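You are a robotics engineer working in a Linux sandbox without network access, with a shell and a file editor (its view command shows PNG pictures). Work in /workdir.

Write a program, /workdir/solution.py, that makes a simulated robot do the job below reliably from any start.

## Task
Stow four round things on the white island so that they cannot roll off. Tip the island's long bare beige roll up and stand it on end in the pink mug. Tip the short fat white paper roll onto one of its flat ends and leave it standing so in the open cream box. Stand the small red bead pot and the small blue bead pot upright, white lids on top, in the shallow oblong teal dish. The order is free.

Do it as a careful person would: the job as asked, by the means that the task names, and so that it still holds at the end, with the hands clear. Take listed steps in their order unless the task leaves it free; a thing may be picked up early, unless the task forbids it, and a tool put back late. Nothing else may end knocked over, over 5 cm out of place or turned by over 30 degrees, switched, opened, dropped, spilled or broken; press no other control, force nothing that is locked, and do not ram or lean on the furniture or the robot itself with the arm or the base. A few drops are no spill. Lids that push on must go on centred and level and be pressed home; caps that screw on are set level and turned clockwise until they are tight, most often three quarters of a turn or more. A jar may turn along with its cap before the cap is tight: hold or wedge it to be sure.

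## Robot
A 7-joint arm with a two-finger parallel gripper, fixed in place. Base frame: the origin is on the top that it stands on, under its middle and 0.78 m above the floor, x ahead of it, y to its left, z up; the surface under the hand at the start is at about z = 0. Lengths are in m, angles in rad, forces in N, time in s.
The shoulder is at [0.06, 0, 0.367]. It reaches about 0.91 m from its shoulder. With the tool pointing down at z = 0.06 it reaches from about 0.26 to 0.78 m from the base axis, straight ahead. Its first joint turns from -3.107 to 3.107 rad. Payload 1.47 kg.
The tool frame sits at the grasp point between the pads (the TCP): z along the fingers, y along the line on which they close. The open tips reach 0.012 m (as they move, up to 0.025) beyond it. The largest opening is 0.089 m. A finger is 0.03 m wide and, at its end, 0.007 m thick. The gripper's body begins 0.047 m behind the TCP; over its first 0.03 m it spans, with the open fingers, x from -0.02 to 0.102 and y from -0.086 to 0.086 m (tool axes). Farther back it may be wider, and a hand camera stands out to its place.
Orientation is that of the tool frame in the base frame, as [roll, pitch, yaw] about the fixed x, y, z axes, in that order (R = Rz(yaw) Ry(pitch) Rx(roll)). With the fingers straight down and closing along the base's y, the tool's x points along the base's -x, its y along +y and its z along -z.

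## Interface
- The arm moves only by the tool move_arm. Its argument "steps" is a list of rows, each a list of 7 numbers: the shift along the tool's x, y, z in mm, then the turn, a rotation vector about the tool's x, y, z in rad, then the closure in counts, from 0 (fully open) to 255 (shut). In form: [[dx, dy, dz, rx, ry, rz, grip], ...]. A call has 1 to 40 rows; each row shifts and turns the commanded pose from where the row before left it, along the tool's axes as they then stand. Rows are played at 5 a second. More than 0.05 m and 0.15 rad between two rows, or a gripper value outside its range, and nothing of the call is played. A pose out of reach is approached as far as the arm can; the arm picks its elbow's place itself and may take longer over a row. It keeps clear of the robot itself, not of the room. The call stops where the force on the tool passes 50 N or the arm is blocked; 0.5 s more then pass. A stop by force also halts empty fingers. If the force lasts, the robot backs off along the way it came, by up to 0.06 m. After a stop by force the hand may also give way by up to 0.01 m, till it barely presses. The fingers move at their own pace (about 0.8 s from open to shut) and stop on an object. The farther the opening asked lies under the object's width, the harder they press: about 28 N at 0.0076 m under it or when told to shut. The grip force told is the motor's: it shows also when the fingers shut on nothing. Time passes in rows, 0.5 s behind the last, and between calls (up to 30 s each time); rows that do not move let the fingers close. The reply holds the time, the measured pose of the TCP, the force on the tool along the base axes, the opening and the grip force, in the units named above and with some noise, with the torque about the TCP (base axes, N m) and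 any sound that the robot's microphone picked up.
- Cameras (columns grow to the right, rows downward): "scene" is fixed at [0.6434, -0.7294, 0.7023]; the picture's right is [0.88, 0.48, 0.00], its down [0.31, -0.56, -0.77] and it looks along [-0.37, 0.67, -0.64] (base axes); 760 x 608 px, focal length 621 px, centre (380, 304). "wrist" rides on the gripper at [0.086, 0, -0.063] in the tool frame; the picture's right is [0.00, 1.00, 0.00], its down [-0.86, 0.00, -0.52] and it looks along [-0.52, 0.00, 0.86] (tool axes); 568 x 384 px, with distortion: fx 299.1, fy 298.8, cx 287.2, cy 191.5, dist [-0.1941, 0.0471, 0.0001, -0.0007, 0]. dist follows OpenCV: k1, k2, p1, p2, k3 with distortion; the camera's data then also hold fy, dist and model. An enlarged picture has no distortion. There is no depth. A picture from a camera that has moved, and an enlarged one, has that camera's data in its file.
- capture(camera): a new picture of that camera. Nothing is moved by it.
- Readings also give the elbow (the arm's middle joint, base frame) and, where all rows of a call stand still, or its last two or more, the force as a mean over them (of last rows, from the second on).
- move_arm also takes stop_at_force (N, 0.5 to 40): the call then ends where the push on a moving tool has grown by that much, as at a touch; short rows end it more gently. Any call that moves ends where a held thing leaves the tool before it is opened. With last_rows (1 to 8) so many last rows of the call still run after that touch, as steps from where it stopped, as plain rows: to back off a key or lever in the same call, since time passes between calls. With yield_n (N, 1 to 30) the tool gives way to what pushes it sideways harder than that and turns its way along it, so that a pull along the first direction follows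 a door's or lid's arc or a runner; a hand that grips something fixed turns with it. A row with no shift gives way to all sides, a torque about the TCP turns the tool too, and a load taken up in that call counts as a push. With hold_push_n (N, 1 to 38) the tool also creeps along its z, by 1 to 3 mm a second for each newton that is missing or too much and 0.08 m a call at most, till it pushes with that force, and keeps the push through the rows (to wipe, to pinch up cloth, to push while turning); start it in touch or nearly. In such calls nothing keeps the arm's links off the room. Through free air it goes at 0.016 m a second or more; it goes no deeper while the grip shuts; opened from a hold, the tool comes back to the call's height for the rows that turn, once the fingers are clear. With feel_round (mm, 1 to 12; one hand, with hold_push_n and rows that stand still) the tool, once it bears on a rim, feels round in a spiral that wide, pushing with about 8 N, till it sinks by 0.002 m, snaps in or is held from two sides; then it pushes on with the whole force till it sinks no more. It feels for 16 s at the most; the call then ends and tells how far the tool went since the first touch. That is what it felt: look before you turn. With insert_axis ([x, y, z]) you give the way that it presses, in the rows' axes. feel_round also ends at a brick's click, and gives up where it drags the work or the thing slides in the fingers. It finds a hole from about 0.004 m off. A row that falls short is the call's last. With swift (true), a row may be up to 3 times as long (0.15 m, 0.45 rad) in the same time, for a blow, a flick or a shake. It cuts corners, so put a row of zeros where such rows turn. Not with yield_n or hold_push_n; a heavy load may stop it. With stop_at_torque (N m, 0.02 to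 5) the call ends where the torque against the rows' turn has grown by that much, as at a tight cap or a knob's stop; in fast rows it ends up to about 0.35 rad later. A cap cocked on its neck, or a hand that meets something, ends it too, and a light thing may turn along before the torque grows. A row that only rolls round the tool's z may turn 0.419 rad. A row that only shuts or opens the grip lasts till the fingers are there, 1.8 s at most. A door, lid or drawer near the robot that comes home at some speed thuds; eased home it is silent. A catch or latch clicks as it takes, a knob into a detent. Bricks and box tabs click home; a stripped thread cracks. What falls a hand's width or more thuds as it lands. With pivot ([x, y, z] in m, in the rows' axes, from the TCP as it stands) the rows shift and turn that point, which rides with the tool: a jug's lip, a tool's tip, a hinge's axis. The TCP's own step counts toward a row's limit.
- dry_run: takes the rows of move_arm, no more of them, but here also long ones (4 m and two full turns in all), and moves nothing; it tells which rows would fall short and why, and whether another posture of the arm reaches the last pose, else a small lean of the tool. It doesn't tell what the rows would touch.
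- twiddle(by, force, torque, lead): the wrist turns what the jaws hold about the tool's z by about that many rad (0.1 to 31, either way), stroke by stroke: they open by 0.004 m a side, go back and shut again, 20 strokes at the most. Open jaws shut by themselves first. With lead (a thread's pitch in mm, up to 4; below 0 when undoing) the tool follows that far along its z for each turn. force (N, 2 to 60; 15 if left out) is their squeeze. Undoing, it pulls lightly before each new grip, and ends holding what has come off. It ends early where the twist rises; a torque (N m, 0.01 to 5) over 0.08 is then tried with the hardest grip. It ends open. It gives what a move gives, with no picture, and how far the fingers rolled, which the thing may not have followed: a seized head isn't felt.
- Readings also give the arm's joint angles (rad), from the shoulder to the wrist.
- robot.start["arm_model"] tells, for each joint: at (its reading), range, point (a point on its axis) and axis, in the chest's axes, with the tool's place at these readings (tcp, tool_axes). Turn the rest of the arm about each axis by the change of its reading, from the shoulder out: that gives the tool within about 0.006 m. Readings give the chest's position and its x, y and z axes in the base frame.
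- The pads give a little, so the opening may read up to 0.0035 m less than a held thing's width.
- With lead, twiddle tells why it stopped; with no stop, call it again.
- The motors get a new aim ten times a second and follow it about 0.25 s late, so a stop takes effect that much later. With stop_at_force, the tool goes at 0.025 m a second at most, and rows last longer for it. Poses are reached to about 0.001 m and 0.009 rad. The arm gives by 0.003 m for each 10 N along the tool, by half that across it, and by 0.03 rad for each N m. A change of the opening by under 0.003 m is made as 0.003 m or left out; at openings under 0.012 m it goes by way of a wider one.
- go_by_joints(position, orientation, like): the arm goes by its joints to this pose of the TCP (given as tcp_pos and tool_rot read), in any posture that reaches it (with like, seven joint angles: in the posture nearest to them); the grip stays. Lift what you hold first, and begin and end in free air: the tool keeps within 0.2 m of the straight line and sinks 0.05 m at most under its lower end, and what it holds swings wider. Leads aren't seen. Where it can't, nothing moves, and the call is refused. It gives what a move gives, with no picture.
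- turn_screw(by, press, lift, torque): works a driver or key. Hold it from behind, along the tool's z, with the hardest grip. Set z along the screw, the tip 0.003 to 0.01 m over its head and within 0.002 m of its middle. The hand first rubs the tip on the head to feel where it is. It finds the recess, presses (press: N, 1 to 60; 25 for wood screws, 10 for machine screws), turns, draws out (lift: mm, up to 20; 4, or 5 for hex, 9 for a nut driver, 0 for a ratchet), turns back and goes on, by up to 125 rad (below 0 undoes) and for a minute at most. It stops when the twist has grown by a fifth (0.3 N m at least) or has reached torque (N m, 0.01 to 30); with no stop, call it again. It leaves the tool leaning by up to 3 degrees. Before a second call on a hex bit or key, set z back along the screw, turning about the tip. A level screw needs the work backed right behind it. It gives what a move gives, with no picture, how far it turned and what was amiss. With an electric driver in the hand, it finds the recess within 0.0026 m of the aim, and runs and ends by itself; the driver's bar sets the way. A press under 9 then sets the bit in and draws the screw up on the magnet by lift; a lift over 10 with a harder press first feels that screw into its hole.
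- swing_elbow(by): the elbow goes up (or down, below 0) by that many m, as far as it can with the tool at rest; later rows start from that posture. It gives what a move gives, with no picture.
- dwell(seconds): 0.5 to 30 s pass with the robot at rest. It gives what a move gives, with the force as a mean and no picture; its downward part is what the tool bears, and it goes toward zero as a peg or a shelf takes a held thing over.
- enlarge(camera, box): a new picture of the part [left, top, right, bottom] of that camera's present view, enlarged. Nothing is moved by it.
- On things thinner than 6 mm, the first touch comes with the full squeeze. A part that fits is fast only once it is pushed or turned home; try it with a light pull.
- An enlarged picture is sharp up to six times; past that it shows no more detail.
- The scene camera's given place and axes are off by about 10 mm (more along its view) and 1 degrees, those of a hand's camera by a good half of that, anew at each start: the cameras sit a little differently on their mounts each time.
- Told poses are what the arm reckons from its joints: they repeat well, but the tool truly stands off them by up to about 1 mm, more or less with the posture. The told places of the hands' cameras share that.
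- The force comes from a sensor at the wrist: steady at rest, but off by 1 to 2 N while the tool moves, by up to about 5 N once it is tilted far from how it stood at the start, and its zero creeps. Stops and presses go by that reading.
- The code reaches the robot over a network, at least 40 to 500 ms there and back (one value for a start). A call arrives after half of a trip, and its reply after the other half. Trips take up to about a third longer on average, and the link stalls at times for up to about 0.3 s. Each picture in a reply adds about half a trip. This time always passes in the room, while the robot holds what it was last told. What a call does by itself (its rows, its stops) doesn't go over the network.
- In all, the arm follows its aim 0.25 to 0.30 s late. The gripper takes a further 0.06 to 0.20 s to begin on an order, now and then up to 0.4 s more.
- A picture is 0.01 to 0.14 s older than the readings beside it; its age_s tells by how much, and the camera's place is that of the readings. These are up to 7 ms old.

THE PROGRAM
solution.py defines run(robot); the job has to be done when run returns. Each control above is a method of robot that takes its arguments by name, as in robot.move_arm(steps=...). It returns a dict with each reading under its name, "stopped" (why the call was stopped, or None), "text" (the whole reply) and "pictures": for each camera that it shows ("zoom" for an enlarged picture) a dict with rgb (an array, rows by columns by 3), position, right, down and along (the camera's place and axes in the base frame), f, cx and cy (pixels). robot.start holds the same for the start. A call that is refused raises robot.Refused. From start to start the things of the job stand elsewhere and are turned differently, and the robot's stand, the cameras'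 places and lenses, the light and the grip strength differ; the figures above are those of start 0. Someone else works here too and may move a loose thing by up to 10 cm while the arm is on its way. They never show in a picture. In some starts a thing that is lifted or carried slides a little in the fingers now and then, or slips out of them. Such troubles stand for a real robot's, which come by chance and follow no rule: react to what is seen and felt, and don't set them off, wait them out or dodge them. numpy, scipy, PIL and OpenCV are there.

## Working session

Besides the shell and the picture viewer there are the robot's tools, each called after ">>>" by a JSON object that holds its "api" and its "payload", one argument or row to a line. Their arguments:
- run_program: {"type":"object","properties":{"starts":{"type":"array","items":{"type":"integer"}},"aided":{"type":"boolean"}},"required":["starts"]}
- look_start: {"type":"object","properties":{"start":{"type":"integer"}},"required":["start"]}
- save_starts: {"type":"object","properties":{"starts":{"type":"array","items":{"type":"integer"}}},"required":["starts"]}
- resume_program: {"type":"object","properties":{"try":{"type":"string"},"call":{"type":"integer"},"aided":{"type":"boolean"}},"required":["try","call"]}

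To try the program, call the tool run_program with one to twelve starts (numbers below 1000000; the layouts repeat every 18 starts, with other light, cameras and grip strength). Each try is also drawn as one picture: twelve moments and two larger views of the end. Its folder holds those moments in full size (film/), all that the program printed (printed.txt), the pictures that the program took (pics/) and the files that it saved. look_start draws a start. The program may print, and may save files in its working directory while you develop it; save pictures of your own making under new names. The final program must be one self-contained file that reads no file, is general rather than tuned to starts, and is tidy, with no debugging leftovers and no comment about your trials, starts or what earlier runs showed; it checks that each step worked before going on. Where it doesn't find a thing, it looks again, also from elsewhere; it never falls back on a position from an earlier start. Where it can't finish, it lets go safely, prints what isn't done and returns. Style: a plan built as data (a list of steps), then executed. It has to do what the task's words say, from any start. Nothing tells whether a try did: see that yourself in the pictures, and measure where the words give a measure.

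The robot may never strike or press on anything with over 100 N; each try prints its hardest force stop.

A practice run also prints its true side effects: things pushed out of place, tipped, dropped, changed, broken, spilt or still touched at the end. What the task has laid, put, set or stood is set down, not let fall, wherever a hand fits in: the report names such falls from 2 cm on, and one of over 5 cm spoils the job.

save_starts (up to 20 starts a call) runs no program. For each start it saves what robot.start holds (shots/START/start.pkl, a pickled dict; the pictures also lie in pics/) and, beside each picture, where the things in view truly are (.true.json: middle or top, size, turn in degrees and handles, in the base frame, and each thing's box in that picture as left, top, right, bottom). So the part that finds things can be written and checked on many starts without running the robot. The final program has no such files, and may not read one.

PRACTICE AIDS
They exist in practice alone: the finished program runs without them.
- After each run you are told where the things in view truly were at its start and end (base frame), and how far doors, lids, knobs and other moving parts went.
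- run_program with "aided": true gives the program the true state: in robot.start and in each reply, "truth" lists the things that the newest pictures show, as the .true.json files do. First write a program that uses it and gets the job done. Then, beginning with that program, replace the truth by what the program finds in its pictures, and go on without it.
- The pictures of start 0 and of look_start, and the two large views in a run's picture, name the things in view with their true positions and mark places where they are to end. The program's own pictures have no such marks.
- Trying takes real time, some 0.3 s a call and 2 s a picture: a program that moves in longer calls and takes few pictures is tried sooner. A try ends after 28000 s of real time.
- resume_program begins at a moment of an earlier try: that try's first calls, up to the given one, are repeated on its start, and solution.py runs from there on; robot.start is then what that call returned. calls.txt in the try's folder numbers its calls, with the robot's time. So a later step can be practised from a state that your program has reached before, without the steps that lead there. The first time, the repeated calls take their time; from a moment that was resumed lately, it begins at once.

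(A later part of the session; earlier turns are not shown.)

```bash
cd /workdir && cat src/p3_vision.py
```

```text
# ---------------------------------------------------------------------------------------------- pictures

# Hue and its leeway in degrees, and the least and the most saturation, once the picture is white-balanced.
COLOURS = {
    "teal": (179, 8, 0.22, 0.75),
    "pink": (-14, 7, 0.17, 0.43),
    "beige": (44, 13, 0.09, 0.27),
    "red": (-2, 8, 0.33, 0.90),
    "blue": (-143, 10, 0.28, 0.75),
    "white": (0, 999, -1, 0.07),
    "grey": (0, 999, -1, 0.20),
}


def blurred(image, sigma):
    return cv2.GaussianBlur(image, (0, 0), sigma)


def disc(radius):
    return cv2.getStructuringElement(cv2.MORPH_ELLIPSE, (2 * radius + 1,) * 2)


def ramp(value, middle, width):
    return np.clip(0.5 + (value - middle) / width, 0, 1)


def white_balance(rgb):
    """The gains that take the colour cast out of a picture."""
    pixels = rgb[::3, ::3].reshape(-1, 3).astype(np.float32)
    pixels = pixels[(pixels.max(axis=1) < 250) & (pixels.min(axis=1) > 60)]
    tints, cast = np.log(pixels / pixels.mean(axis=1, keepdims=True)), np.zeros(3)
    for leeway in (0.18, 0.08, 0.04, 0.03):
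        alike = tints[np.abs(tints - cast).max(axis=1) < leeway]
        cast = np.median(alike, axis=0) if len(alike) > 100 else cast
    return np.exp(-cast).astype(np.float32)


def edge_field(image, floor):
    """Each pixel's edge as a vector at twice the angle of its normal, of length 1 on a clear edge's ridge."""
    smooth = blurred(image, 1.0)
    dx, dy = (cv2.Sobel(smooth, cv2.CV_32F, *way, scale=1 / 8) for way in ((1, 0), (0, 1)))
    xx, yy, xy = dot(dx, dx), dot(dy, dy), dot(dx, dy)
    slope = np.sqrt(xx + yy) + 1e-3
    noise = np.percentile(slope[::3, ::3][smooth[::3, ::3].max(axis=-1) < 245], 25)
    shading = cv2.morphologyEx(blurred(slope, 0.8), cv2.MORPH_OPEN, np.ones((7, 7), np.uint8))
    ridge = np.maximum(slope - shading, 0) ** 2
    clear = ridge / (cv2.dilate(ridge, np.ones((3, 3), np.uint8)) + 4 * noise ** 2 + floor)
    return np.dstack([xx - yy, 2 * xy]) * (clear / slope ** 2)[..., None]


@cache
def skin_balls(shape, spacing):
    """Balls that cover a shape's surface."""
    body = getattr(shape, "body", shape)
    wide = max(body.half_x, body.half_y) + (0.04 if getattr(shape, "handle", None) else 0) + spacing
    across = np.arange(-wide, wide, spacing)
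    points = np.column_stack(grid_of(across, across, np.arange(body.low, min(body.high, 0.9) + spacing, spacing)))
    points = points[np.abs(shape.distance(points) + 0.25 * spacing) < 0.55 * spacing]
    return np.column_stack([points, np.full(len(points), 0.75 * spacing)])


class Picture:
    """One picture with its camera, and with the balls that fill the robot as it stood at the time."""

    def __init__(self, camera, data, robot_balls, corrections):
        self.camera, self.robot_balls, self.corrections = camera, robot_balls, corrections
        self.told = pose_of(data["position"], data["right"], data["along"])
        self.focal = np.array([data["f"], data.get("fy", data["f"])], np.float32)
        self.centre = np.array([data["cx"], data["cy"]], np.float32)
        self.lens = np.array(data.get("dist", np.zeros(5)), np.float32)
        self.raw, self.gains, self.size = data["rgb"], white_balance(data["rgb"]), data["rgb"].shape[:2]

    @property
    def rgb(self):
        return self.raw * self.gains

    @property
    def pose(self):
        return self.told @ self.corrections[self.camera]

    def pixels(self, local):
        """Where points given in the camera's axes show: columns and rows."""
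        depth = np.maximum(local[..., 2], 1e-3)
        x, y = local[..., 0] / depth, local[..., 1] / depth
        r2 = np.minimum(x * x + y * y, 2.4)
        scale = 1 + r2 * (self.lens[0] + r2 * (self.lens[1] + r2 * self.lens[4]))
        return x * scale * self.focal[0] + self.centre[0], y * scale * self.focal[1] + self.centre[1]

    def project(self, points):
        pose = self.pose.astype(points.dtype)
        local = (points - pose[:3, 3]) @ pose[:3, :3]
        return *self.pixels(local), local[..., 2]

    def shows(self, points):
        """Which points lie in the picture, and not behind the robot."""
        u, v, depth = self.project(points)
        return (self.read(self.robot_depths, u, v) > depth) & (depth > 0.03)

    def ground_points(self):
        """Where each pixel's ray meets the level of the island's top."""
        v, u = np.indices(self.size, np.float32)
        camera = np.array([[self.focal[0], 0, self.centre[0]], [0, self.focal[1], self.centre[1]], [0, 0, 1]])
        rays = cv2.undistortPoints(np.dstack([u, v]).reshape(-1, 1, 2), camera, self.lens).reshape(*self.size, 2)
        rays = rays @ self.pose[:3, :2].T + self.pose[:3, 2]
        return self.pose[:3, 3] + rays * self.pose[2, 3] / np.maximum(-rays[..., 2:], 0.01)

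    def bare_top(self):
        """Which pixels look like the island's bare top: grey, light and smooth."""
        value = blurred(self.rgb.mean(axis=-1), 0.8)
        grain = np.abs(value - cv2.medianBlur(np.clip(value, 0, 255).astype(np.uint8), 11))
        return (self.chroma[1] < 20) & (value > 0.35 * np.percentile(value, 80)) & (grain < 0.07 * value + 3)

    def read(self, image, u, v):
        """The values at these pixels of an image of this picture's size or of a halved one; zero outside it."""
        flat = np.zeros((2, u.size // 256 + 1, 256), np.float32)
        flat.reshape(2, -1)[:, :u.size] = u.ravel(), v.ravel()
        values = cv2.remap(image, *(flat / round(self.size[0] / len(image))), cv2.INTER_LINEAR).reshape((-1,) + image.shape[2:])
        return values[:u.size].reshape(u.shape + image.shape[2:])

    def depths(self, balls):
        """A depth image of some balls."""
        u, v, depth = self.project(balls[:, :3])
        radius = balls[:, 3] * self.focal[0] / np.maximum(depth, 0.02)
        shows = (depth > 0.03) & (np.abs(u - self.centre[0]) < 500 + radius) & (np.abs(v - self.centre[1]) < 400 + radius)
        drawn = np.full(self.size, 9, np.float32)
        order = np.flatnonzero(shows)[np.argsort(-depth[shows])]
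        for (x, y, r), z in zip(np.rint([u, v, radius]).astype(int).T[order].tolist(), depth[order].tolist()):
            cv2.circle(drawn, (x, y), r, z, -1)
        return drawn

    @cached_property
    def robot_depths(self):
        stand = [skin_balls(prism, 0.016) + [*at, 0] for prism, at in STAND]
        return self.depths(np.vstack([self.robot_balls + [0, 0, 0, 0.005]] + stand))

    def colour(self, name):
        """How well each pixel fits a colour, from 0 to 1."""
        if name == "dark":
            return self.dark_spots / np.float32(255)
        hue, leeway, least, most = COLOURS[name]
        scale = np.arange(256, dtype=np.float32) / 256
        by_hue = ramp(leeway - np.abs((360 * scale - hue + 180) % 360 - 180), 0, leeway)
        by_saturation = ramp(scale, least, 0.5 * abs(least)) * ramp(most - scale, 0, 0.06)
        return cv2.LUT(self.chroma[0], by_hue) * cv2.LUT(self.chroma[1], by_saturation)

    @property
    def tints(self):
        red, green, blue = cv2.split(self.rgb)
        return np.dstack([red - (green + blue) / 2, 0.866 * (green - blue)])

    @cached_property
    def chroma(self):
        """Each pixel's hue and saturation, in 256ths."""
        a, b = cv2.split(blurred(self.tints, 0.8))
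        saturation = np.hypot(a, b) / (np.maximum.reduce(cv2.split(blurred(self.rgb, 0.8))) + 10)
        return np.rint([np.arctan2(b, a) * 128 / np.pi, np.minimum(256 * saturation, 255)]).astype(int).astype(np.uint8)

    @cached_property
    def dark_spots(self):
        value = blurred(self.rgb.mean(axis=-1), 0.6)
        around = cv2.morphologyEx(value, cv2.MORPH_CLOSE, np.ones((15, 15), np.uint8))
        return np.uint8(255 * ramp(1 - value / (around + 1), 0.16, 0.2))

    @cached_property
    def edges(self):
        return np.float16(edge_field(self.rgb, 0.5))

    @cached_property
    def coloured_edges(self):
        return np.float16(0.4 * np.float32(self.edges) + 0.6 * edge_field(self.tints, 2.0))


# ---------------------------------------------------------------------------------------------- matching shapes

def edges_of(part):
    return "edges" if part.side in ("white", "grey") else "coloured_edges"


class Sight:
    """One picture made ready for matching one kind of thing, with the balls of what may hide that thing."""

    def __init__(self, picture, kind, others):
        self.picture, self.kind = picture, kind
        self.depths = np.minimum(picture.depths(others), picture.robot_depths)
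        maps = {name: picture.colour(name) for name in kind.colours}
        maps |= {edges_of(part): np.float32(getattr(picture, edges_of(part))) for part in kind.parts if part.edged}
        odd = np.maximum(maps[kind.parts[0].side], 0.5 * (1 - picture.colour("grey")))
        maps["surroundings"] = np.where(self.depths < 9, 0.9, 1 - odd)
        self.levels = [maps]

    def blurred_maps(self, sigma):
        """The maps to match with, halved till they are blurred by about so many pixels."""
        level = int(np.clip(round(np.log2(sigma / 0.7 + 1e-3)), 0, 5))
        while len(self.levels) <= level:
            maps, gain = self.levels[-1], min(1.1 + 0.3 * len(self.levels), 2)
            self.levels.append({name: cv2.pyrDown(cv2.dilate(image, disc(1)) if name == "dark" else image)
                                * (gain if "edges" in name else 1) for name, image in maps.items()})
        return self.levels[level]

    def match(self, poses, blur, count):
        """For each pose, the sums of weights and of weighted matches (n, 2, 4) over what would show of the
        thing's edges, its own colour, its other colours and its surroundings; and the share that would show."""
        picture, own = self.picture, self.kind.parts[0].side
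        frames = (np.linalg.inv(picture.pose) @ poses).astype(np.float32)
        eye = -np.einsum("nij,ni->nj", frames[:, :3, :3], frames[:, :3, 3])
        scale = picture.focal[0] / np.maximum(frames[:, 2, 3], 0.05)
        maps = self.blurred_maps(blur * np.median(scale))
        middle = picture.pixels(frames[:, None, :3, 3])
        sums, whole = np.zeros((len(poses), 2, 4)), np.zeros(len(poses))

        def located(points):
            local = carried(frames, points.astype(np.float32))
            u, v = picture.pixels(local)
            return u, v, (picture.read(self.depths, u, v) > local[..., 2] - 0.004) & (local[..., 2] > 0.03)

        def add(slot, weights, values):
            sums[:, 0, slot] += weights.sum(axis=1)
            sums[:, 1, slot] += dot(weights, values)

        def add_edge(u, v, shows, du, dv, faces, bounds):
            length = np.hypot(du, dv) + 1e-6
            nu, nv = dv / length, -du / length
            field = picture.read(maps[edges_of(part)], u, v)
            add(0, length * faces * shows, field[..., 0] * (nu * nu - nv * nv) + field[..., 1] * 2 * nu * nv)
            whole[:] += (length * faces).sum(axis=1)
            out = np.sign(nu * (u - middle[0]) + nv * (v - middle[1])) * (2 + (0.004 + 1.5 * blur) * scale[:, None])
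            add(3, length * bounds * shows, picture.read(maps["surroundings"], u + out * nu, v + out * nv))

        def add_face(colour, points, area, normals):
            way = eye[:, None] - points
            u, v, shows = located(points)
            add(1 if colour == own else 2, shows * np.maximum(dot(unit(way), normals) - 0.25, 0) * area * scale[:, None] ** 2,
                picture.read(maps[colour], u, v))

        for part in self.kind.parts:
            shape = part.shape
            ring, normals = shape.outline(count)
            girth, height = norm(ring - np.roll(ring, 1, axis=0)).sum(), shape.high - shape.low
            facing = dot(eye[:, None, :2] - ring, normals) > 0
            levels = int(np.clip(count * height / girth, 2, count / 2))
            heights = shape.low + (np.arange(levels) + 0.5) * height / levels
            for z, sign, colour in ((shape.low, -1, part.bottom), (shape.high, 1, part.top)):
                if colour:
                    inner = np.vstack([(ring[k::2] - ring.mean(axis=0)) * s for k, s in ((0, 0.4), (1, 0.8))])
                    add_face(colour, np.column_stack([inner + ring.mean(axis=0), np.full(count, z)]),
                             3.5 * shape.half_x * shape.half_y / count, sign * UP)
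                if part.edged and (colour or sign < 0):
                    u, v, shows = located(np.column_stack([ring, np.full(count, z)]))
                    du, dv = ((np.roll(c, -1, axis=1) - np.roll(c, 1, axis=1)) / 2 for c in (u, v))
                    open_end = (sign * (eye[:, 2:] - z) > 0) & bool(colour)
                    add_edge(u, v, shows, du, dv, facing | open_end, facing != open_end)
            if part.side:
                k, z = grid_of(np.arange(0, count, 2), shape.low + height * np.linspace(0, 1, max(levels // 2, 2) + 2)[1:-1])
                add_face(part.side, np.column_stack([ring[k], z]), girth * height / len(k),
                         np.column_stack([normals[k], 0 * z]))
            if part.edged:
                fine = shape.outline(64)[0]
                way, ahead = fine - eye[:, None, :2], -eye[:, None, :2]
                bearing = np.arctan2(ahead[..., 0] * way[..., 1] - ahead[..., 1] * way[..., 0], dot(ahead, way))
                outside = facing.any(axis=1, keepdims=True)
                for k in (bearing.argmin(axis=1), bearing.argmax(axis=1)):
                    u, v, shows = located(np.dstack(np.broadcast_arrays(fine[k, :1], fine[k, 1:], heights)))
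                    add_edge(u, v, shows, np.gradient(u, axis=1), np.gradient(v, axis=1), outside, outside)
        return sums, sums[:, 0, 0] / np.maximum(whole, 1e-6)

    def judge(self, poses, blur=0.0, count=24):
        """For each pose, how well the picture fits it (0 to 1) and how much that counts (0 to 1)."""
        sums, share = self.match(poses, blur, count)
        weights, matches = sums[:, 0] + 1e-6, sums[:, 1]
        edges = np.clip(matches[:, 0] / weights[:, 0] + 0.03, 0, 1)
        own, other = matches[:, 1] / weights[:, 1], (matches[:, 2] + 2) / (weights[:, 2] + 2)
        fit, weight = 1.5 * edges, share ** 2 * np.minimum(weights[:, 0] / 150, 1)
        if self.kind.parts[0].side == "white":
            return fit * own * (0.4 + 0.6 * other), weight
        coloured = weights[:, 1] / (weights[:, 1] + 12 + 0.03 * weights[:, 2])
        fit += coloured * (own * (0.4 + 0.9 * edges) - fit)
        return fit * (0.4 + 0.6 * other) * matches[:, 3] / weights[:, 3], weight * (0.3 + 0.7 * coloured)


POOR_FIT, FAIR_FIT = 0.1, 0.25
SEARCH_POSES = 50000


def evidence(sights, poses, blur=0.0, count=24, limits=None):
    """How much the pictures speak for each pose (above 0) or against it. Each counts by its limit at most."""
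    total = np.zeros(len(poses))
    for sight, limit in zip(sights, limits or [1] * len(sights)):
        u, v, depth = sight.picture.project(poses[:, :3, 3])
        near = np.flatnonzero((depth > 0.04) & (np.abs(u - sight.picture.centre[0]) < 0.65 * sight.picture.size[1])
                              & (np.abs(v - sight.picture.centre[1]) < 0.7 * sight.picture.size[0]))
        for some in np.array_split(near, len(near) // 1500 + 1) if len(near) else []:
            fit, weight = sight.judge(poses[some], blur, count)
            total[some] += np.minimum(weight, limit) * (fit - (POOR_FIT if blur else FAIR_FIT))
    return total


def mean_fit(sights, pose):
    """How well the pictures fit a pose, and how many pictures' worth of the thing they would show."""
    fits, weights = np.array([sight.judge(pose[None]) for sight in sights])[..., 0].T
    return fits @ weights / (weights.sum() + 1e-6), weights.sum()


def nudged(pose, twists):
    """A pose, shifted by twists[:, :3] and turned about its own origin by twists[:, 3:]."""
    poses = shifted(pose, twists[:, :3])
    poses[:, :3, :3] = Rotation.from_rotvec(twists[:, 3:]).as_matrix() @ pose[:3, :3]
    return poses


def sliding(kind, by):
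    """The twists by which a thing that rests on a level top is uncertain, if its place is so by a length."""
    return np.diag([by, by, 0, 0, 0, by / max(kind.body.half_x, kind.body.high)])[[0, 1, 5]]


def tumbling(kind, by):
    """The same for a thing that may rest any way on anything."""
    return np.diag([by] * 3 + [by / kind.body.high] * 3)


def pivoting(pose, about, axis, angle):
    """The twist that turns a pose by an angle about an axis through a point."""
    return np.concatenate([np.cross(angle * axis, pose[:3, 3] - about), angle * axis])


def refined(sights, pose, freedom, seed=0):
    """The pose that fits best within a few times the twists that are the rows of freedom, and its evidence."""
    rng, size = np.random.default_rng(seed), norm(freedom[:, :3]).max()
    middle, spread = np.zeros(len(freedom)), np.eye(len(freedom))
    limits = [sight.judge(pose[None])[1][0] for sight in sights]
    for k in range(7):
        tries = rng.multivariate_normal(middle, spread, 16 * len(freedom))
        tries[0] = middle
        blur = 0.6 * size * 0.5 ** k
        scores = evidence(sights, nudged(pose, tries @ freedom), blur, limits=limits) - 0.004 * dot(tries, tries)
        best = tries[np.argsort(-scores)[:len(tries) // 6]]
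        middle = np.average(best, axis=0, weights=np.arange(len(best), 0, -1))
        spread = 0.7 * np.cov(best.T) + 0.25 * spread
    poses = nudged(pose, middle[None] @ freedom)
    if sights[0].kind.handle:
        poses = nudged(poses[0], np.outer(np.linspace(0, 2 * np.pi, 60, endpoint=False), [0, 0, 0, *UP]))
    scores = evidence(sights, poses)
    return poses[np.argmax(scores)], scores.max()


def resting_poses(kind, way, step):
    """A thing's poses at the origin of a level top, standing, lying or upside down, step apart at its rim."""
    body = kind.body
    if way == "lying":
        period, radius = (2 if kind.has_lid else 1) * np.pi, body.high
    else:
        period, radius = (0 if kind.handle else kind.period), body.half_x
    headings = turned(EAST, UP, np.linspace(0, period, int(period * radius / step) + 1, endpoint=False))
    if way == "lying":
        return pose_of(body.corner * UP, UP, headings)
    return pose_of(body.high * UP, headings, UP if way == "standing" else -UP)


def search(sights, places, ways, most=6):
    """The poses, best first and with their evidence, at which a thing may rest near some of these places."""
    kind, found = sights[0].kind, []
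    step, body = kind.search_step, kind.parts[0]
    for way in ways:
        rests = resting_poses(kind, way, step)
        likely, times = np.zeros(len(places)), np.full(len(places), 0.5)
        for sight in sights:
            u, v, depth = sight.picture.project(places + rests[0, :3, 3])
            scale = sight.picture.focal[0] / np.median(np.abs(depth))
            shows = (sight.picture.read(sight.depths, u, v) > depth) & (depth > 0)
            colour = sight.picture.read(sight.blurred_maps(0.008 * scale)[body.side], u, v)
            edges = sight.picture.read(blurred(norm(sight.blurred_maps(1.4)[edges_of(body)]), 0.015 * scale), u, v)
            likely, times = likely + shows * colour * np.minimum(edges / 0.1, 1), times + shows
        likely /= times
        chosen = [k for k in np.argsort(-likely)[:SEARCH_POSES // len(rests)] if likely[k] > 0.03]
        poses = shifted(rests, places[chosen, None]).reshape(-1, 4, 4)
        scores = evidence(sights, poses, 0.4 * step, 12)
        for _ in range(most if len(poses) else 0):
            best = poses[np.argmax(scores)]
            if found and scores.max() < 0.2 * max(score for _, score in found):
                break
            scores[norm(poses[:, :3, 3] - best[:3, 3]) < 0.04] = -np.inf
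            found.append(refined(sights, best, sliding(kind, 0.6 * step)))
    return sorted(found, key=lambda item: -item[1])
```

```bash
cd /workdir && cat src/p4_world.py src/p5_plan.py
```

```text
# ---------------------------------------------------------------------------------------------- the model of the island

WORK_RADIUS = 1.05
CAMERA_DOUBT = {"scene": [0.012, 0.012, 0.02, 0.02, 0.02, 0.02], "wrist": [0.006, 0.006, 0.01, 0.012, 0.012, 0.012]}


def places_near(middle, radius, step):
    x, y = grid_of(*[np.arange(-radius, radius, step)] * 2)
    places = np.column_stack([x + middle[0], y + middle[1], 0 * x])
    return places[(np.hypot(x, y) < radius) & (norm(places) < WORK_RADIUS) & (norm(places) > 0.13)]


def usual_way(name):
    return "lying" if "roll" in name else "standing"


def apart(kind, a, b):
    """How far a thing's ends or corners move from one pose to another."""
    tilt = norm(np.cross(a[:3, 2], b[:3, 2]))
    turn = 0 if kind.handle or not kind.period else abs(np.sin(angle_about(UP, a[:3, 0], b[:3, 0]) * np.pi / kind.period))
    return norm((a - b)[:3, 3]) + kind.reach * (tilt + turn * kind.period / np.pi)


def cells_of(points):
    return np.clip(np.rint((points - MAP_LOW) / CELL).astype(np.int32)[..., :2], 0, np.subtract(MAP_SHAPE[:2], 1))


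def outside_of(places):
    """For each cell of the map, how far it lies outside the area between these places and the robot."""
    area = np.ones(MAP_SHAPE[:2], np.uint8)
    cv2.fillConvexPoly(area, cv2.convexHull(cells_of(np.vstack([places, np.zeros(3)]))[:, ::-1].copy()), 0)
    return CELL * ndimage.distance_transform_edt(area)


def unseen_heights(places):
    """How high things are taken to stand where no picture has shown them: higher away from the work."""
    near = (outside_of(places) < 0.22) | (outside_of(np.zeros((1, 3))) < 0.38)
    return np.where(near, UNSEEN_NEAR, UNSEEN_FAR)


class World:
    """Where the things are, as the pictures show it."""

    def __init__(self, space):
        self.space, self.things = space, space.things
        self.corrections = {camera: np.eye(4) for camera in CAMERA_DOUBT}
        self.bare = np.zeros(MAP_SHAPE[:2], bool)
        self.doubted = set()

    def knows(self, name):
        return name in self.things and name not in self.doubted

    def balls(self, but=None):
        skins = [moved_balls(pose, skin_balls(KINDS[name], 0.006))
                 for name, pose in self.things.items() if name != but and self.knows(name)]
        return np.vstack([np.zeros((0, 4))] + skins)

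    @property
    def places(self):
        return np.array([pose[:3, 3] for pose in self.things.values()]).reshape(-1, 3)

    def sights(self, name, pictures):
        others = self.balls(but=name)
        return [Sight(picture, KINDS[name], others) for picture in pictures]

    def find(self, name, pictures, ways, middle=(0, 0), radius=WORK_RADIUS, least=0.3):
        """The best pose of a thing in these pictures, or None if they do not speak for it enough."""
        sights, places = self.sights(name, pictures), places_near(middle, radius, KINDS[name].search_step)
        for pose, score in search(sights, places, ways, 6 if radius > 0.2 else 3):
            if score > least and mean_fit(sights, pose)[0] > (0.45 if "white" in KINDS[name].colours else 0.35):
                return pose
        return None

    def trusts(self, picture):
        """Whether a picture's camera is known well enough to match it with others."""
        return picture.camera == "wrist" or not np.allclose(self.corrections["scene"], np.eye(4))

    def glimpse(self, name, pictures):
        """A first guess at a thing's pose, from single pictures."""
        poses = (self.find(name, [picture], [usual_way(name)], least=0.05) for picture in pictures)
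        return next((pose for pose in poses if pose is not None), None)

    def seek(self, name, pictures):
        """Searches the pictures for a thing, unless they bear out well where it is thought to be."""
        if name in self.things:
            fit, weight = mean_fit(self.sights(name, pictures), self.things[name])
            if fit > 0.52 and weight > 2:
                return
            del self.things[name]
        pose = self.find(name, pictures, [usual_way(name)], least=0.15)
        if pose is not None:
            self.things[name] = pose

    def best_near(self, name, pictures, freedom, sizes):
        """The pose near a thing's present one that fits best, within ever larger multiples of some freedom.
        Also that fit, or None if the pictures do not show the place."""
        sights, old = self.sights(name, pictures), self.things[name]
        best, (fit, weight) = old, mean_fit(sights, old)
        if weight < 0.15:
            return old, None
        most = fit + 0.02
        for seed, size in enumerate(sizes):
            pose = refined(sights, refined(sights, old, size * freedom, seed)[0], 0.5 * freedom, seed)[0]
            new_fit = mean_fit(sights, pose)[0]
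            merit = new_fit - 0.1 * np.tanh(apart(KINDS[name], old, pose) / 0.015)
            if merit > most:
                best, fit, most = pose, new_fit, merit
            if fit > 0.72:
                break
        return best, fit

    def settle(self, name, pictures):
        """Fits a thing that may rest on others or lean. Tells whether the pictures bear it out."""
        kind = KINDS[name]
        freedom = (sliding if kind.hollow else tumbling)(kind, 0.003)
        self.things[name], fit = self.best_near(name, pictures, freedom, (1, 3, 60 * kind.reach))
        return fit is None or fit > 0.35

    def in_hand(self, name, pictures, tool):
        """The pose of a thing that may have slid or swivelled between the pads."""
        x, y, z, tcp = tool[:3].T
        freedom = [np.pad(0.003 * x, (0, 3)), np.pad(0.003 * z, (0, 3)), pivoting(self.things[name], tcp, y, 0.05)]
        return self.best_near(name, pictures, np.array(freedom), (1, 2, 3, 4, 6))[0]

    def contents(self, container):
        return [step["thing"] for step in PLAN if step["into"] == container and self.is_stowed(**step)]

    def is_stowed(self, thing, into):
        """Whether a thing stands on its end on the floor of a container, by where both were last seen."""
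        return self.knows(thing) and self.knows(into) and thing != self.space.held and self.stands_in(thing, into)

    def stands_in(self, thing, into):
        kind, hollow, pose = KINDS[thing], KINDS[into].hollow, np.linalg.inv(self.things[into]) @ self.things[thing]
        axis = pose[:3, 2] * (1 if kind.has_lid else np.sign(pose[2, 2]))
        foot = pose[:3, 3] - kind.body.high * axis
        inside = replace(hollow, low=-1).distance(foot) < 0.009 - kind.body.corner
        return bool(inside and abs(foot[2] - hollow.low) < 0.014 and axis[2] > np.cos(0.45 if kind.reach > 0.1 else 0.25))

    def recheck(self, name, pictures, closely=False):
        """Follows a thing that new pictures show elsewhere. Tells whether they show it (True), show that it is
        gone (False) or do not tell (None)."""
        kind, old, sights = KINDS[name], self.things[name], self.sights(name, pictures)
        old_fit, weight = mean_fit(sights, old)
        if weight < 0.25 or (old_fit > 0.55 and not closely):
            return None if weight < 0.25 else True
        pose = refined(sights, old, sliding(kind, 0.005))[0]
        if mean_fit(sights, pose)[0] < 0.55:
            way = "lying" if abs(old[2, 2]) < 0.7 else "standing"
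            other = self.find(name, pictures, [way], old[:2, 3], 0.15, evidence(sights, pose[None])[0].clip(0) + 0.12)
            pose = pose if other is None else other
        fit = mean_fit(sights, pose)[0]
        if fit > 0.4 and (fit > old_fit + 0.02 if closely else fit > old_fit + 0.12 and apart(kind, old, pose) > 0.008):
            for thing in self.contents(name):
                self.things[thing] = shifted(self.things[thing], pose[:3, 3] - old[:3, 3])
            self.things[name] = pose
        return bool(fit > 0.33)

    def calibrate(self, pictures):
        """Corrects the cameras' mounts and the things' places so that all pictures agree."""
        names, sightings = list(self.things), []
        for index, name in enumerate(names):
            kind, pose = KINDS[name], self.things[name]
            for sight in self.sights(name, pictures):
                if not self.trusts(sight.picture):
                    seen = self.find(name, [sight.picture], [usual_way(name)], pose[:2, 3], 0.15, 0.05)
                else:
                    seen = refined([sight], pose, sliding(kind, 0.008))[0] if sight.judge(pose[None])[1] > 0.2 else None
                if seen is not None:
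                    fit, weight = sight.judge(seen[None])
                    if fit > 0.4 and weight > 0.3:
                        sightings.append((index, sight.picture, np.ravel(sight.picture.project(seen[:3, 3])[:2])))
        places = np.array([self.things[name][:3, 3] for name in names])
        doubts = np.array(list(CAMERA_DOUBT.values()))

        def misses(x):
            for camera, twist in zip(CAMERA_DOUBT, x[:12].reshape(2, 6) * doubts):
                self.corrections[camera] = nudged(np.eye(4), twist[None])[0]
            moved = places + np.pad(0.02 * x[12:].reshape(-1, 2), ((0, 0), (0, 1)))
            off = np.array([picture.project(moved[index])[:2] - seen for index, picture, seen in sightings]).reshape(-1, 2)
            return np.concatenate([(off / (1 + dot(off, off)[:, None] / softness ** 2) ** 0.35).ravel(), 0.5 * x])

        x = np.zeros(12 + 2 * len(names))
        for softness in (30, 6, 1.5):
            x = least_squares(misses, x).x
        misses(x)
        for name, shift in zip(names, 0.02 * x[12:].reshape(-1, 2)):
            pose = shifted(self.things[name], [*shift, 0])
            self.things[name] = refined(self.sights(name, pictures), pose, sliding(KINDS[name], 0.004))[0]

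    def free_depths(self, picture):
        """How far each pixel's ray is free: to the bare top, or to a known thing that shows its own colours.
        Also the pixels that show something unknown."""
        depths, fitting = picture.robot_depths, picture.colour("grey") + (picture.rgb.max(axis=-1) < 70)
        for name, pose in self.things.items():
            own = picture.depths(moved_balls(pose, skin_balls(KINDS[name], 0.006)))
            colours = sum(picture.colour(colour) for colour in KINDS[name].colours)
            depths, fitting = np.minimum(depths, own), np.where(own < depths, colours, fitting)
        bare = picture.bare_top()
        free = np.where(np.where(depths < 9, fitting > 0.3, bare), depths, 0).astype(np.float32)
        return cv2.erode(free, disc(3)), ~bare & (cv2.erode(depths, disc(3)) == 9)

    @staticmethod
    def uncarved(cells, picture, free_depths):
        u, v, depth = picture.project(np.float32(MAP_LOW + CELL * cells))
        return cells[(picture.read(free_depths, u, v) < depth + CELL) | (depth < 0.02)]

    def map_clutter(self, pictures):
        """Maps how high other things may stand, by carving out all that the pictures show to be free.
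        Of what is left, that counts as flat which never hides a bit of the top that shows from elsewhere."""
        cells = np.indices(MAP_SHAPE, np.int16).reshape(3, -1).T
        floor = MAP_LOW + CELL * cells[::MAP_SHAPE[2]]
        bare, sides, unknowns = np.zeros(len(floor), bool), np.zeros((8, len(floor)), bool), []
        for picture in pictures:
            free, unknown = self.free_depths(picture)
            unknowns.append(unknown)
            cells = np.vstack([self.uncarved(some, picture, free) for some in np.array_split(cells, 20)])
            u, v, depth = picture.project(floor)
            bare |= (picture.read(free, u, v) > 8.9) & (depth > 0)
            side = (angle_about(UP, EAST, (picture.pose[:3, 3] - floor) * [1, 1, 0]) * 4 / np.pi + 8).astype(int) % 8
            sides[side, np.arange(len(floor))] |= picture.shows(floor)
        solids = [(prism, shifted(np.eye(4), at)) for prism, at in STAND + [(replace(STAND[0][0], low=0), STAND[0][1])]]
        solids += [(replace(KINDS[name], hollow=None), pose) for name, pose in self.things.items() if self.knows(name)]
        for solid, pose in solids:
            inverse = np.float32(np.linalg.inv(pose))
            cells = cells[solid.distance(carried(inverse, np.float32(MAP_LOW + CELL * cells))) > 1.2 * CELL]
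        witnesses = np.zeros(len(cells))
        for picture, unknown in zip(pictures, unknowns):
            ground = (picture.ground_points() - MAP_LOW) / CELL
            hides = unknown & (picture.read(np.float32(bare.reshape(MAP_SHAPE[:2])), ground[..., 1], ground[..., 0]) > 0.9)
            u, v, depth = picture.project(np.float32(MAP_LOW + CELL * cells))
            witnesses += (picture.read(cv2.dilate(np.float32(hides), disc(1)), u, v) > 0.5) & (depth > 0)
        volume = np.zeros(MAP_SHAPE, np.int8)
        volume[tuple(cells.T)] = 1 + witnesses
        levels = CELL * (np.arange(MAP_SHAPE[2], dtype=np.float32) + 0.5)
        grounded = (levels * np.logical_and.accumulate(volume > 0, axis=2)).max(axis=2)
        held_up = levels <= ndimage.maximum_filter(grounded, 7)[..., None]
        jutting = (volume > 3) & (levels < 0.15)
        jutting &= ndimage.binary_propagation(grounded > 0.05, np.ones((3, 3)), jutting.any(axis=2) | (grounded > 0))[..., None]
        sure = ((volume > 2) & held_up) | jutting
        proven, hull = (levels * sure).max(axis=2), (levels * (sure | ((volume > 0) & held_up))).max(axis=2)
        hull[tuple(cells_of(self.balls()[:, :3]).T)] = 0
        unseen = np.where(sides.sum(axis=0).reshape(MAP_SHAPE[:2]) >= 3, 0, unseen_heights(self.places))
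        self.bare = bare.reshape(MAP_SHAPE[:2])
        self.space.set_clutter(np.minimum(hull, np.maximum(ndimage.maximum_filter(proven + 0.02 * (proven > 0), 7), unseen)))
# ---------------------------------------------------------------------------------------------- planning a transfer

BACK_OFF = 0.09


def open_gap(kind):
    return min(2 * kind.body.corner + 0.028, OPEN_GAP)


def release_gap(kind):
    return min(2 * kind.body.corner + 0.018, OPEN_GAP)


def shortfall(room, wanted):
    return np.maximum(1 - room / wanted, 0) ** 2


@cache
def holds_for(kind):
    """Ways to hold a round thing across its axis: its poses in the tool's axes, and a cost for each."""
    radius, half = kind.body.corner, kind.body.high
    tip = tip_reach(2 * radius)
    angle, along, depth = grid_of(np.arange(36) * np.pi / 18, np.linspace(-0.3, 1, 6 if half > 0.1 else 4) * (half - 0.013),
                                  [0.009, 0.013, 0.019])
    axes = np.column_stack([np.cos(angle), 0 * angle, np.sin(angle)])
    holds = pose_of(np.outer(tip - depth, UP) - along[:, None] * axes, NORTH, axes)
    x, _, z = np.moveaxis(carried(holds, np.outer(np.arange(-half, half, 0.001), UP)), -1, 0)
    touch = 0.001 * ((np.abs(x) < PAD_HALF_WIDTH) & (z < tip) & (z > tip - PAD_LENGTH)).sum(axis=1)
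    room = (kind.distance(carried(np.linalg.inv(holds), PALM[:, :3])) - PALM[:, 3]).min(axis=1)
    cost = 2 * shortfall(touch, 0.032) + shortfall(room, 0.016) + 3 * np.abs(along) + 20 * (0.019 - depth)
    good = (touch > 0.02) & (room > 0.005)
    return holds[good], cost[good]


def spun(poses, count, either_end=False):
    """A round thing's poses that are the same as these: turned about its axis, and maybe end for end."""
    poses = np.reshape(poses, (-1, 1, 4, 4))
    axes = poses[..., :3, 2]
    level = np.where(np.abs(axes[..., 2:]) > 0.95, poses[..., :3, 0], unit(np.cross(axes, UP)))
    headings = turned(level, axes, np.arange(count) * 2 * np.pi / count)
    return np.concatenate([pose_of(poses[..., :3, 3], headings, end * axes).reshape(-1, 4, 4)
                           for end in ((1, -1) if either_end else (1,))])


@dataclass
class Visit:
    """Where the hand takes or leaves a thing. Empty, it goes straight along its fingers from or to the posture
    clear; loaded, it goes through the shifts in lift from or to the posture raised."""
    hold: np.ndarray
    thing: np.ndarray
    lift: np.ndarray
    clear: np.ndarray
    raised: np.ndarray
    gap: float
    cost: float

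    @property
    def tool(self):
        return self.thing @ np.linalg.inv(self.hold)


def backed(tool, by=BACK_OFF):
    return shifted(tool, -by * tool[..., :3, 2])


class Site:
    """All visits of the hand to a thing that has one of some poses, narrowed down step by step."""

    def __init__(self, space, name, holds, poses, pose_costs, gap, lifts):
        self.space, self.name, self.holds, self.kind = space, name, holds, KINDS[name]
        self.empty, self.shut = hand_balls(gap), hand_balls(2 * self.kind.body.corner)
        self.gap, self.poses, self.lifts = gap, poses, np.asarray(lifts)
        self.hold, self.pose = grid_of(np.arange(len(holds)), np.arange(len(poses)))
        self.tool = poses[self.pose] @ np.linalg.inv(holds)[self.hold]
        self.cost = np.broadcast_to(pose_costs, len(poses))[self.pose] + 0.0
        self.keep((self.tool[:, 2, 2] < 0.2) & space.arm.may_reach(self.tool))
        both = np.vstack([self.empty, self.shut])
        height = (np.float32(self.tool[:, 2]) @ np.float32(np.vstack([both[:, :3].T, np.ones(len(both))])) - np.float32(both[:, 3])).min(axis=1)
        self.cost += 1.5 * shortfall(height, 0.009)
        self.keep(height > 0.003)

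    def keep(self, which):
        self.hold, self.pose, self.tool, self.cost = (a[which] for a in (self.hold, self.pose, self.tool, self.cost))

    def cheapest(self):
        """For each hold, the least cost of a visit with it."""
        least = np.full(len(self.holds), np.inf)
        np.minimum.at(least, self.hold, self.cost)
        return least

    def room(self, poses, balls, **options):
        return self.space.least_room(poses, balls, ignore=[self.name], **options)

    def shun(self, tools):
        """Makes visits dearer that are like some which have failed."""
        for tool in tools:
            self.cost += 2 * np.exp(-norm((self.tool - tool)[:, :3, 3]) / 0.03 - norm((self.tool - tool)[:, :3, 2]) / 0.4)
        return self

    def check_hand(self):
        for back in (0, 0.02, 0.045, BACK_OFF):
            room = self.room(backed(self.tool, back), self.empty, top=False)
            self.cost += (2 if back == 0 else 0.7) * shortfall(room, 0.02 + 0.15 * back)
            self.keep(room > 0.004 + 0.08 * back)
        return self

    def visits(self, now, rivals, rng, most=350):
        """The visits that the whole arm can make, from among those that are cheapest with their hold's rivals."""
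        if not len(self.cost):
            return []
        arm = self.space.arm
        chosen = np.argsort(self.cost + rivals[self.hold] + rng.gumbel(size=len(self.cost)) * 0.4)[:1200]
        q, awkward = arm.postures(self.tool[chosen], now)
        awkward = (awkward + 0.15 * rng.random(awkward.shape)).reshape(len(chosen), 8, -1)
        q = q[np.arange(len(chosen))[:, None], awkward.argmin(axis=2) + np.arange(8) * awkward.shape[2]].reshape(-1, 7)
        chosen = np.repeat(chosen, 8)
        cost = self.cost[chosen] + awkward.min(axis=2).ravel()
        order = np.argsort(cost + rivals[self.hold[chosen]] + rng.gumbel(size=len(cost)) * 0.25)[:4 * most]
        order = order[np.isfinite(cost[order])]
        order = order[self.space.arm_room(q[order], self.empty)[0] > 0.012][:most]
        if not len(order):
            return []
        chosen, q, cost = chosen[order], q[order], cost[order]
        tool, things = self.tool[chosen], self.poses[self.pose[chosen]]
        out, good = arm.follow(q, tool, backed(tool))
        room = self.space.arm_room(out[:, ::3], self.empty)[0].min(axis=1)
        found, load = [], thing_balls(self.kind)
        for extra, lift in enumerate(self.lifts):
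            up, fine, lift_room, load_room = q, good.copy(), room, np.inf
            for start, end in zip(np.vstack([np.zeros(3), lift]), lift):
                track, reached = arm.follow(up, shifted(tool, start), shifted(tool, end))
                up, fine = track[:, -1], fine & reached
                lift_room = np.minimum(lift_room, self.space.arm_room(up, self.shut)[0])
                for shift in np.linspace(start, end, int(norm(end - start) / 0.025) + 2)[1:]:
                    lift_room = np.minimum(lift_room, self.room(shifted(tool, shift), self.shut) + 0.008)
                    load_room = np.minimum(load_room, self.room(shifted(things, shift), load, top=False))
            fine &= (lift_room > 0.012) & (load_room > self.least_load_room)
            total = cost + 0.4 * extra + 2 * shortfall(lift_room, 0.035) + 1.5 * shortfall(load_room, 0.012)
            found += [(self.hold[chosen[k]], Visit(self.holds[self.hold[chosen[k]]], things[k], lift, out[k, -1], up[k], self.gap, total[k]))
                      for k in np.flatnonzero(fine)]
        return found


class Pick(Site):
    """Taking a thing. With skewed, the open fingers stand askew over a lying thing's near end and swing it
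    into line as they shut: that reaches things which lie too far out, or too close to others."""
    least_load_room = -0.003

    def __init__(self, space, name, holds, skewed=False):
        kind, pose = KINDS[name], space.things[name]
        skews = np.array([-0.55, -0.4, -0.25, 0.25, 0.4, 0.55] if skewed else [0.0])
        near_end = -np.sign(pose[:3, 2] @ pose[:3, 3]) * max(kind.body.high - 0.035, 0) * pose[:3, 2]
        turns = np.outer(skews, UP)
        swung = nudged(pose, np.hstack([near_end - Rotation.from_rotvec(turns).apply(near_end), turns]))
        fits = (space.least_room((swung + pose) / 2, thing_balls(kind), ignore=[name], top=False) > 0.004) | (skews == 0)
        count = 24 if abs(pose[2, 2]) > 0.95 else 60
        poses = [spun(one, count, not kind.has_lid) for one in swung]
        costs = np.repeat(np.where(fits, 3 * np.abs(skews), np.inf), len(poses[0]))
        away = 0.05 * unit(pose[:3, 3] * [1, 1, 0])
        lifts = [np.outer([0.015, 0.03, 0.08], UP), np.outer([0.015, 0.015, 0.1], UP) + np.outer([0, 1, 1], away)]
        super().__init__(space, name, holds, np.concatenate(poses), costs, OPEN_GAP if skewed else open_gap(kind), lifts)
        if skewed:
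            fingers = finger_balls(OPEN_GAP)
            room = (kind.distance(carried(np.linalg.inv(pose) @ self.tool, fingers[:, :3])) - fingers[:, 3]).min(axis=1, initial=9)
            between = kind.distance(carried(np.linalg.inv(pose) @ self.tool, np.array([[0, 0, 0.01]])))[:, 0] < 0
            self.cost += 2 * shortfall(room, 0.012)
            self.keep((room > 0.005) & between)


class Put(Site):
    """Setting a thing down from straight above."""
    least_load_room = 0.005

    def __init__(self, space, name, holds, poses, costs, rise):
        super().__init__(space, name, holds, poses, costs, release_gap(KINDS[name]), [np.outer([0.015, rise], UP)])


def stowing_spots(space, name, into):
    """Where a thing's middle may be when it stands in a container: in the middle of that, or at either end of
    an oblong one. Also a cost for each spot."""
    hollow = KINDS[into].hollow
    x, y = grid_of([-0.04, 0.04], [-0.02, 0, 0.02]) if hollow.half_x > hollow.half_y else grid_of([0], [0])
    spots = np.column_stack([x, y, np.full(len(x), hollow.low + KINDS[name].body.high)])
    return carried(space.things[into], spots), 7 * np.abs(y)


def stowing_site(space, name, into, holds):
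    spots, costs = stowing_spots(space, name, into)
    poses = spun(pose_of(spots, EAST, UP), 24, len(holds) == 1 and not KINDS[name].has_lid)
    depth = KINDS[into].body.high - KINDS[into].hollow.low
    return Put(space, name, holds, poses, np.resize(np.repeat(costs, 24), len(poses)), depth + 0.035)


def resting_site(world, name, holds, rng):
    """Free places among the things, in easy reach, where a thing can be laid or stood to take it anew."""
    kind, space = KINDS[name], world.space
    spots = places_near((0, 0), 0.72, 0.02)
    cells = tuple(cells_of(spots).T)
    spots = spots[(outside_of(world.places)[cells] < 0.05) & (norm(spots) > 0.3)]
    lying = resting_poses(kind, "lying", kind.body.high * np.pi / 11.5)
    poses = shifted(lying, spots[:, None]).reshape(-1, 4, 4)
    if kind.reach < 0.1:
        poses = np.concatenate([poses, shifted(resting_poses(kind, "standing", 1), spots)])
    room = space.least_room(poses, thing_balls(kind), ignore=[name], top=False)
    standing, radius = poses[:, 2, 2] > 0.5, norm(poses[:, :3, 3])
    across = np.where(standing, 0, 1 - np.abs(dot(poses[:, :3, 2], poses[:, :3, 3])) / radius)
    costs = 4 * shortfall(room, 0.09) + 3 * np.abs(radius - 0.52) + 0.3 * across + 0.3 * rng.random(len(poses))
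    costs += np.where(world.bare[tuple(cells_of(poses[:, :3, 3]).T)], 0, 1) + np.where(standing, 0, 1)
    best = [k for mask in (standing, ~standing) for k in np.flatnonzero(mask)[np.argsort(costs[mask])[:6]] if room[k] > 0.02]
    if not best:
        raise Trouble("there is no free place to set it down")
    turns = [spun(poses[k], 24 if standing[k] else 2, not kind.has_lid) for k in best]
    return Put(space, name, holds, np.concatenate(turns), np.repeat(costs[best], [len(t) for t in turns]), 0.06)


def plan_transfer(space, pick, put, hold_costs, now, rng):
    """The cheapest pair of visits that takes a thing and leaves it at the other site, or None."""
    pick.keep(np.isfinite(pick.cost + put.cheapest()[pick.hold]))
    put.keep(np.isfinite(pick.check_hand().cheapest()[put.hold]))
    pick.keep(np.isfinite(put.check_hand().cheapest()[pick.hold]))
    for _ in range(3 if len(pick.cost) else 0):
        takes = pick.visits(now, hold_costs + put.cheapest(), rng)
        rivals = np.full(len(hold_costs), np.inf)
        for hold, visit in takes:
            rivals[hold] = min(rivals[hold], visit.cost + hold_costs[hold])
        leaves = put.visits(now, rivals, rng) if takes else []
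        pairs = sorted(((hold_costs[hold] + take.cost + leave.cost + 0.2 * norm(take.raised - leave.raised), take, leave)
                        for hold, take in takes for same, leave in leaves if same == hold), key=lambda pair: pair[0])
        for _, take, leave in pairs[:40:8]:
            if space.holding(pick.name).route(take.raised, leave.raised, loaded_hand(pick.kind, take.hold), rng) is not None:
                return take, leave
    return None


def plan_leaving(put, now, rng):
    """The cheapest visit that leaves a thing which is in the hand already, or None."""
    visits = [visit for _, visit in put.check_hand().visits(now, np.zeros(1), rng)]
    for visit in sorted(visits, key=lambda visit: visit.cost + 0.2 * norm(visit.raised - now))[:40:5]:
        if put.space.route(now, visit.raised, loaded_hand(put.kind, visit.hold), rng) is not None:
            return visit
    return None
```

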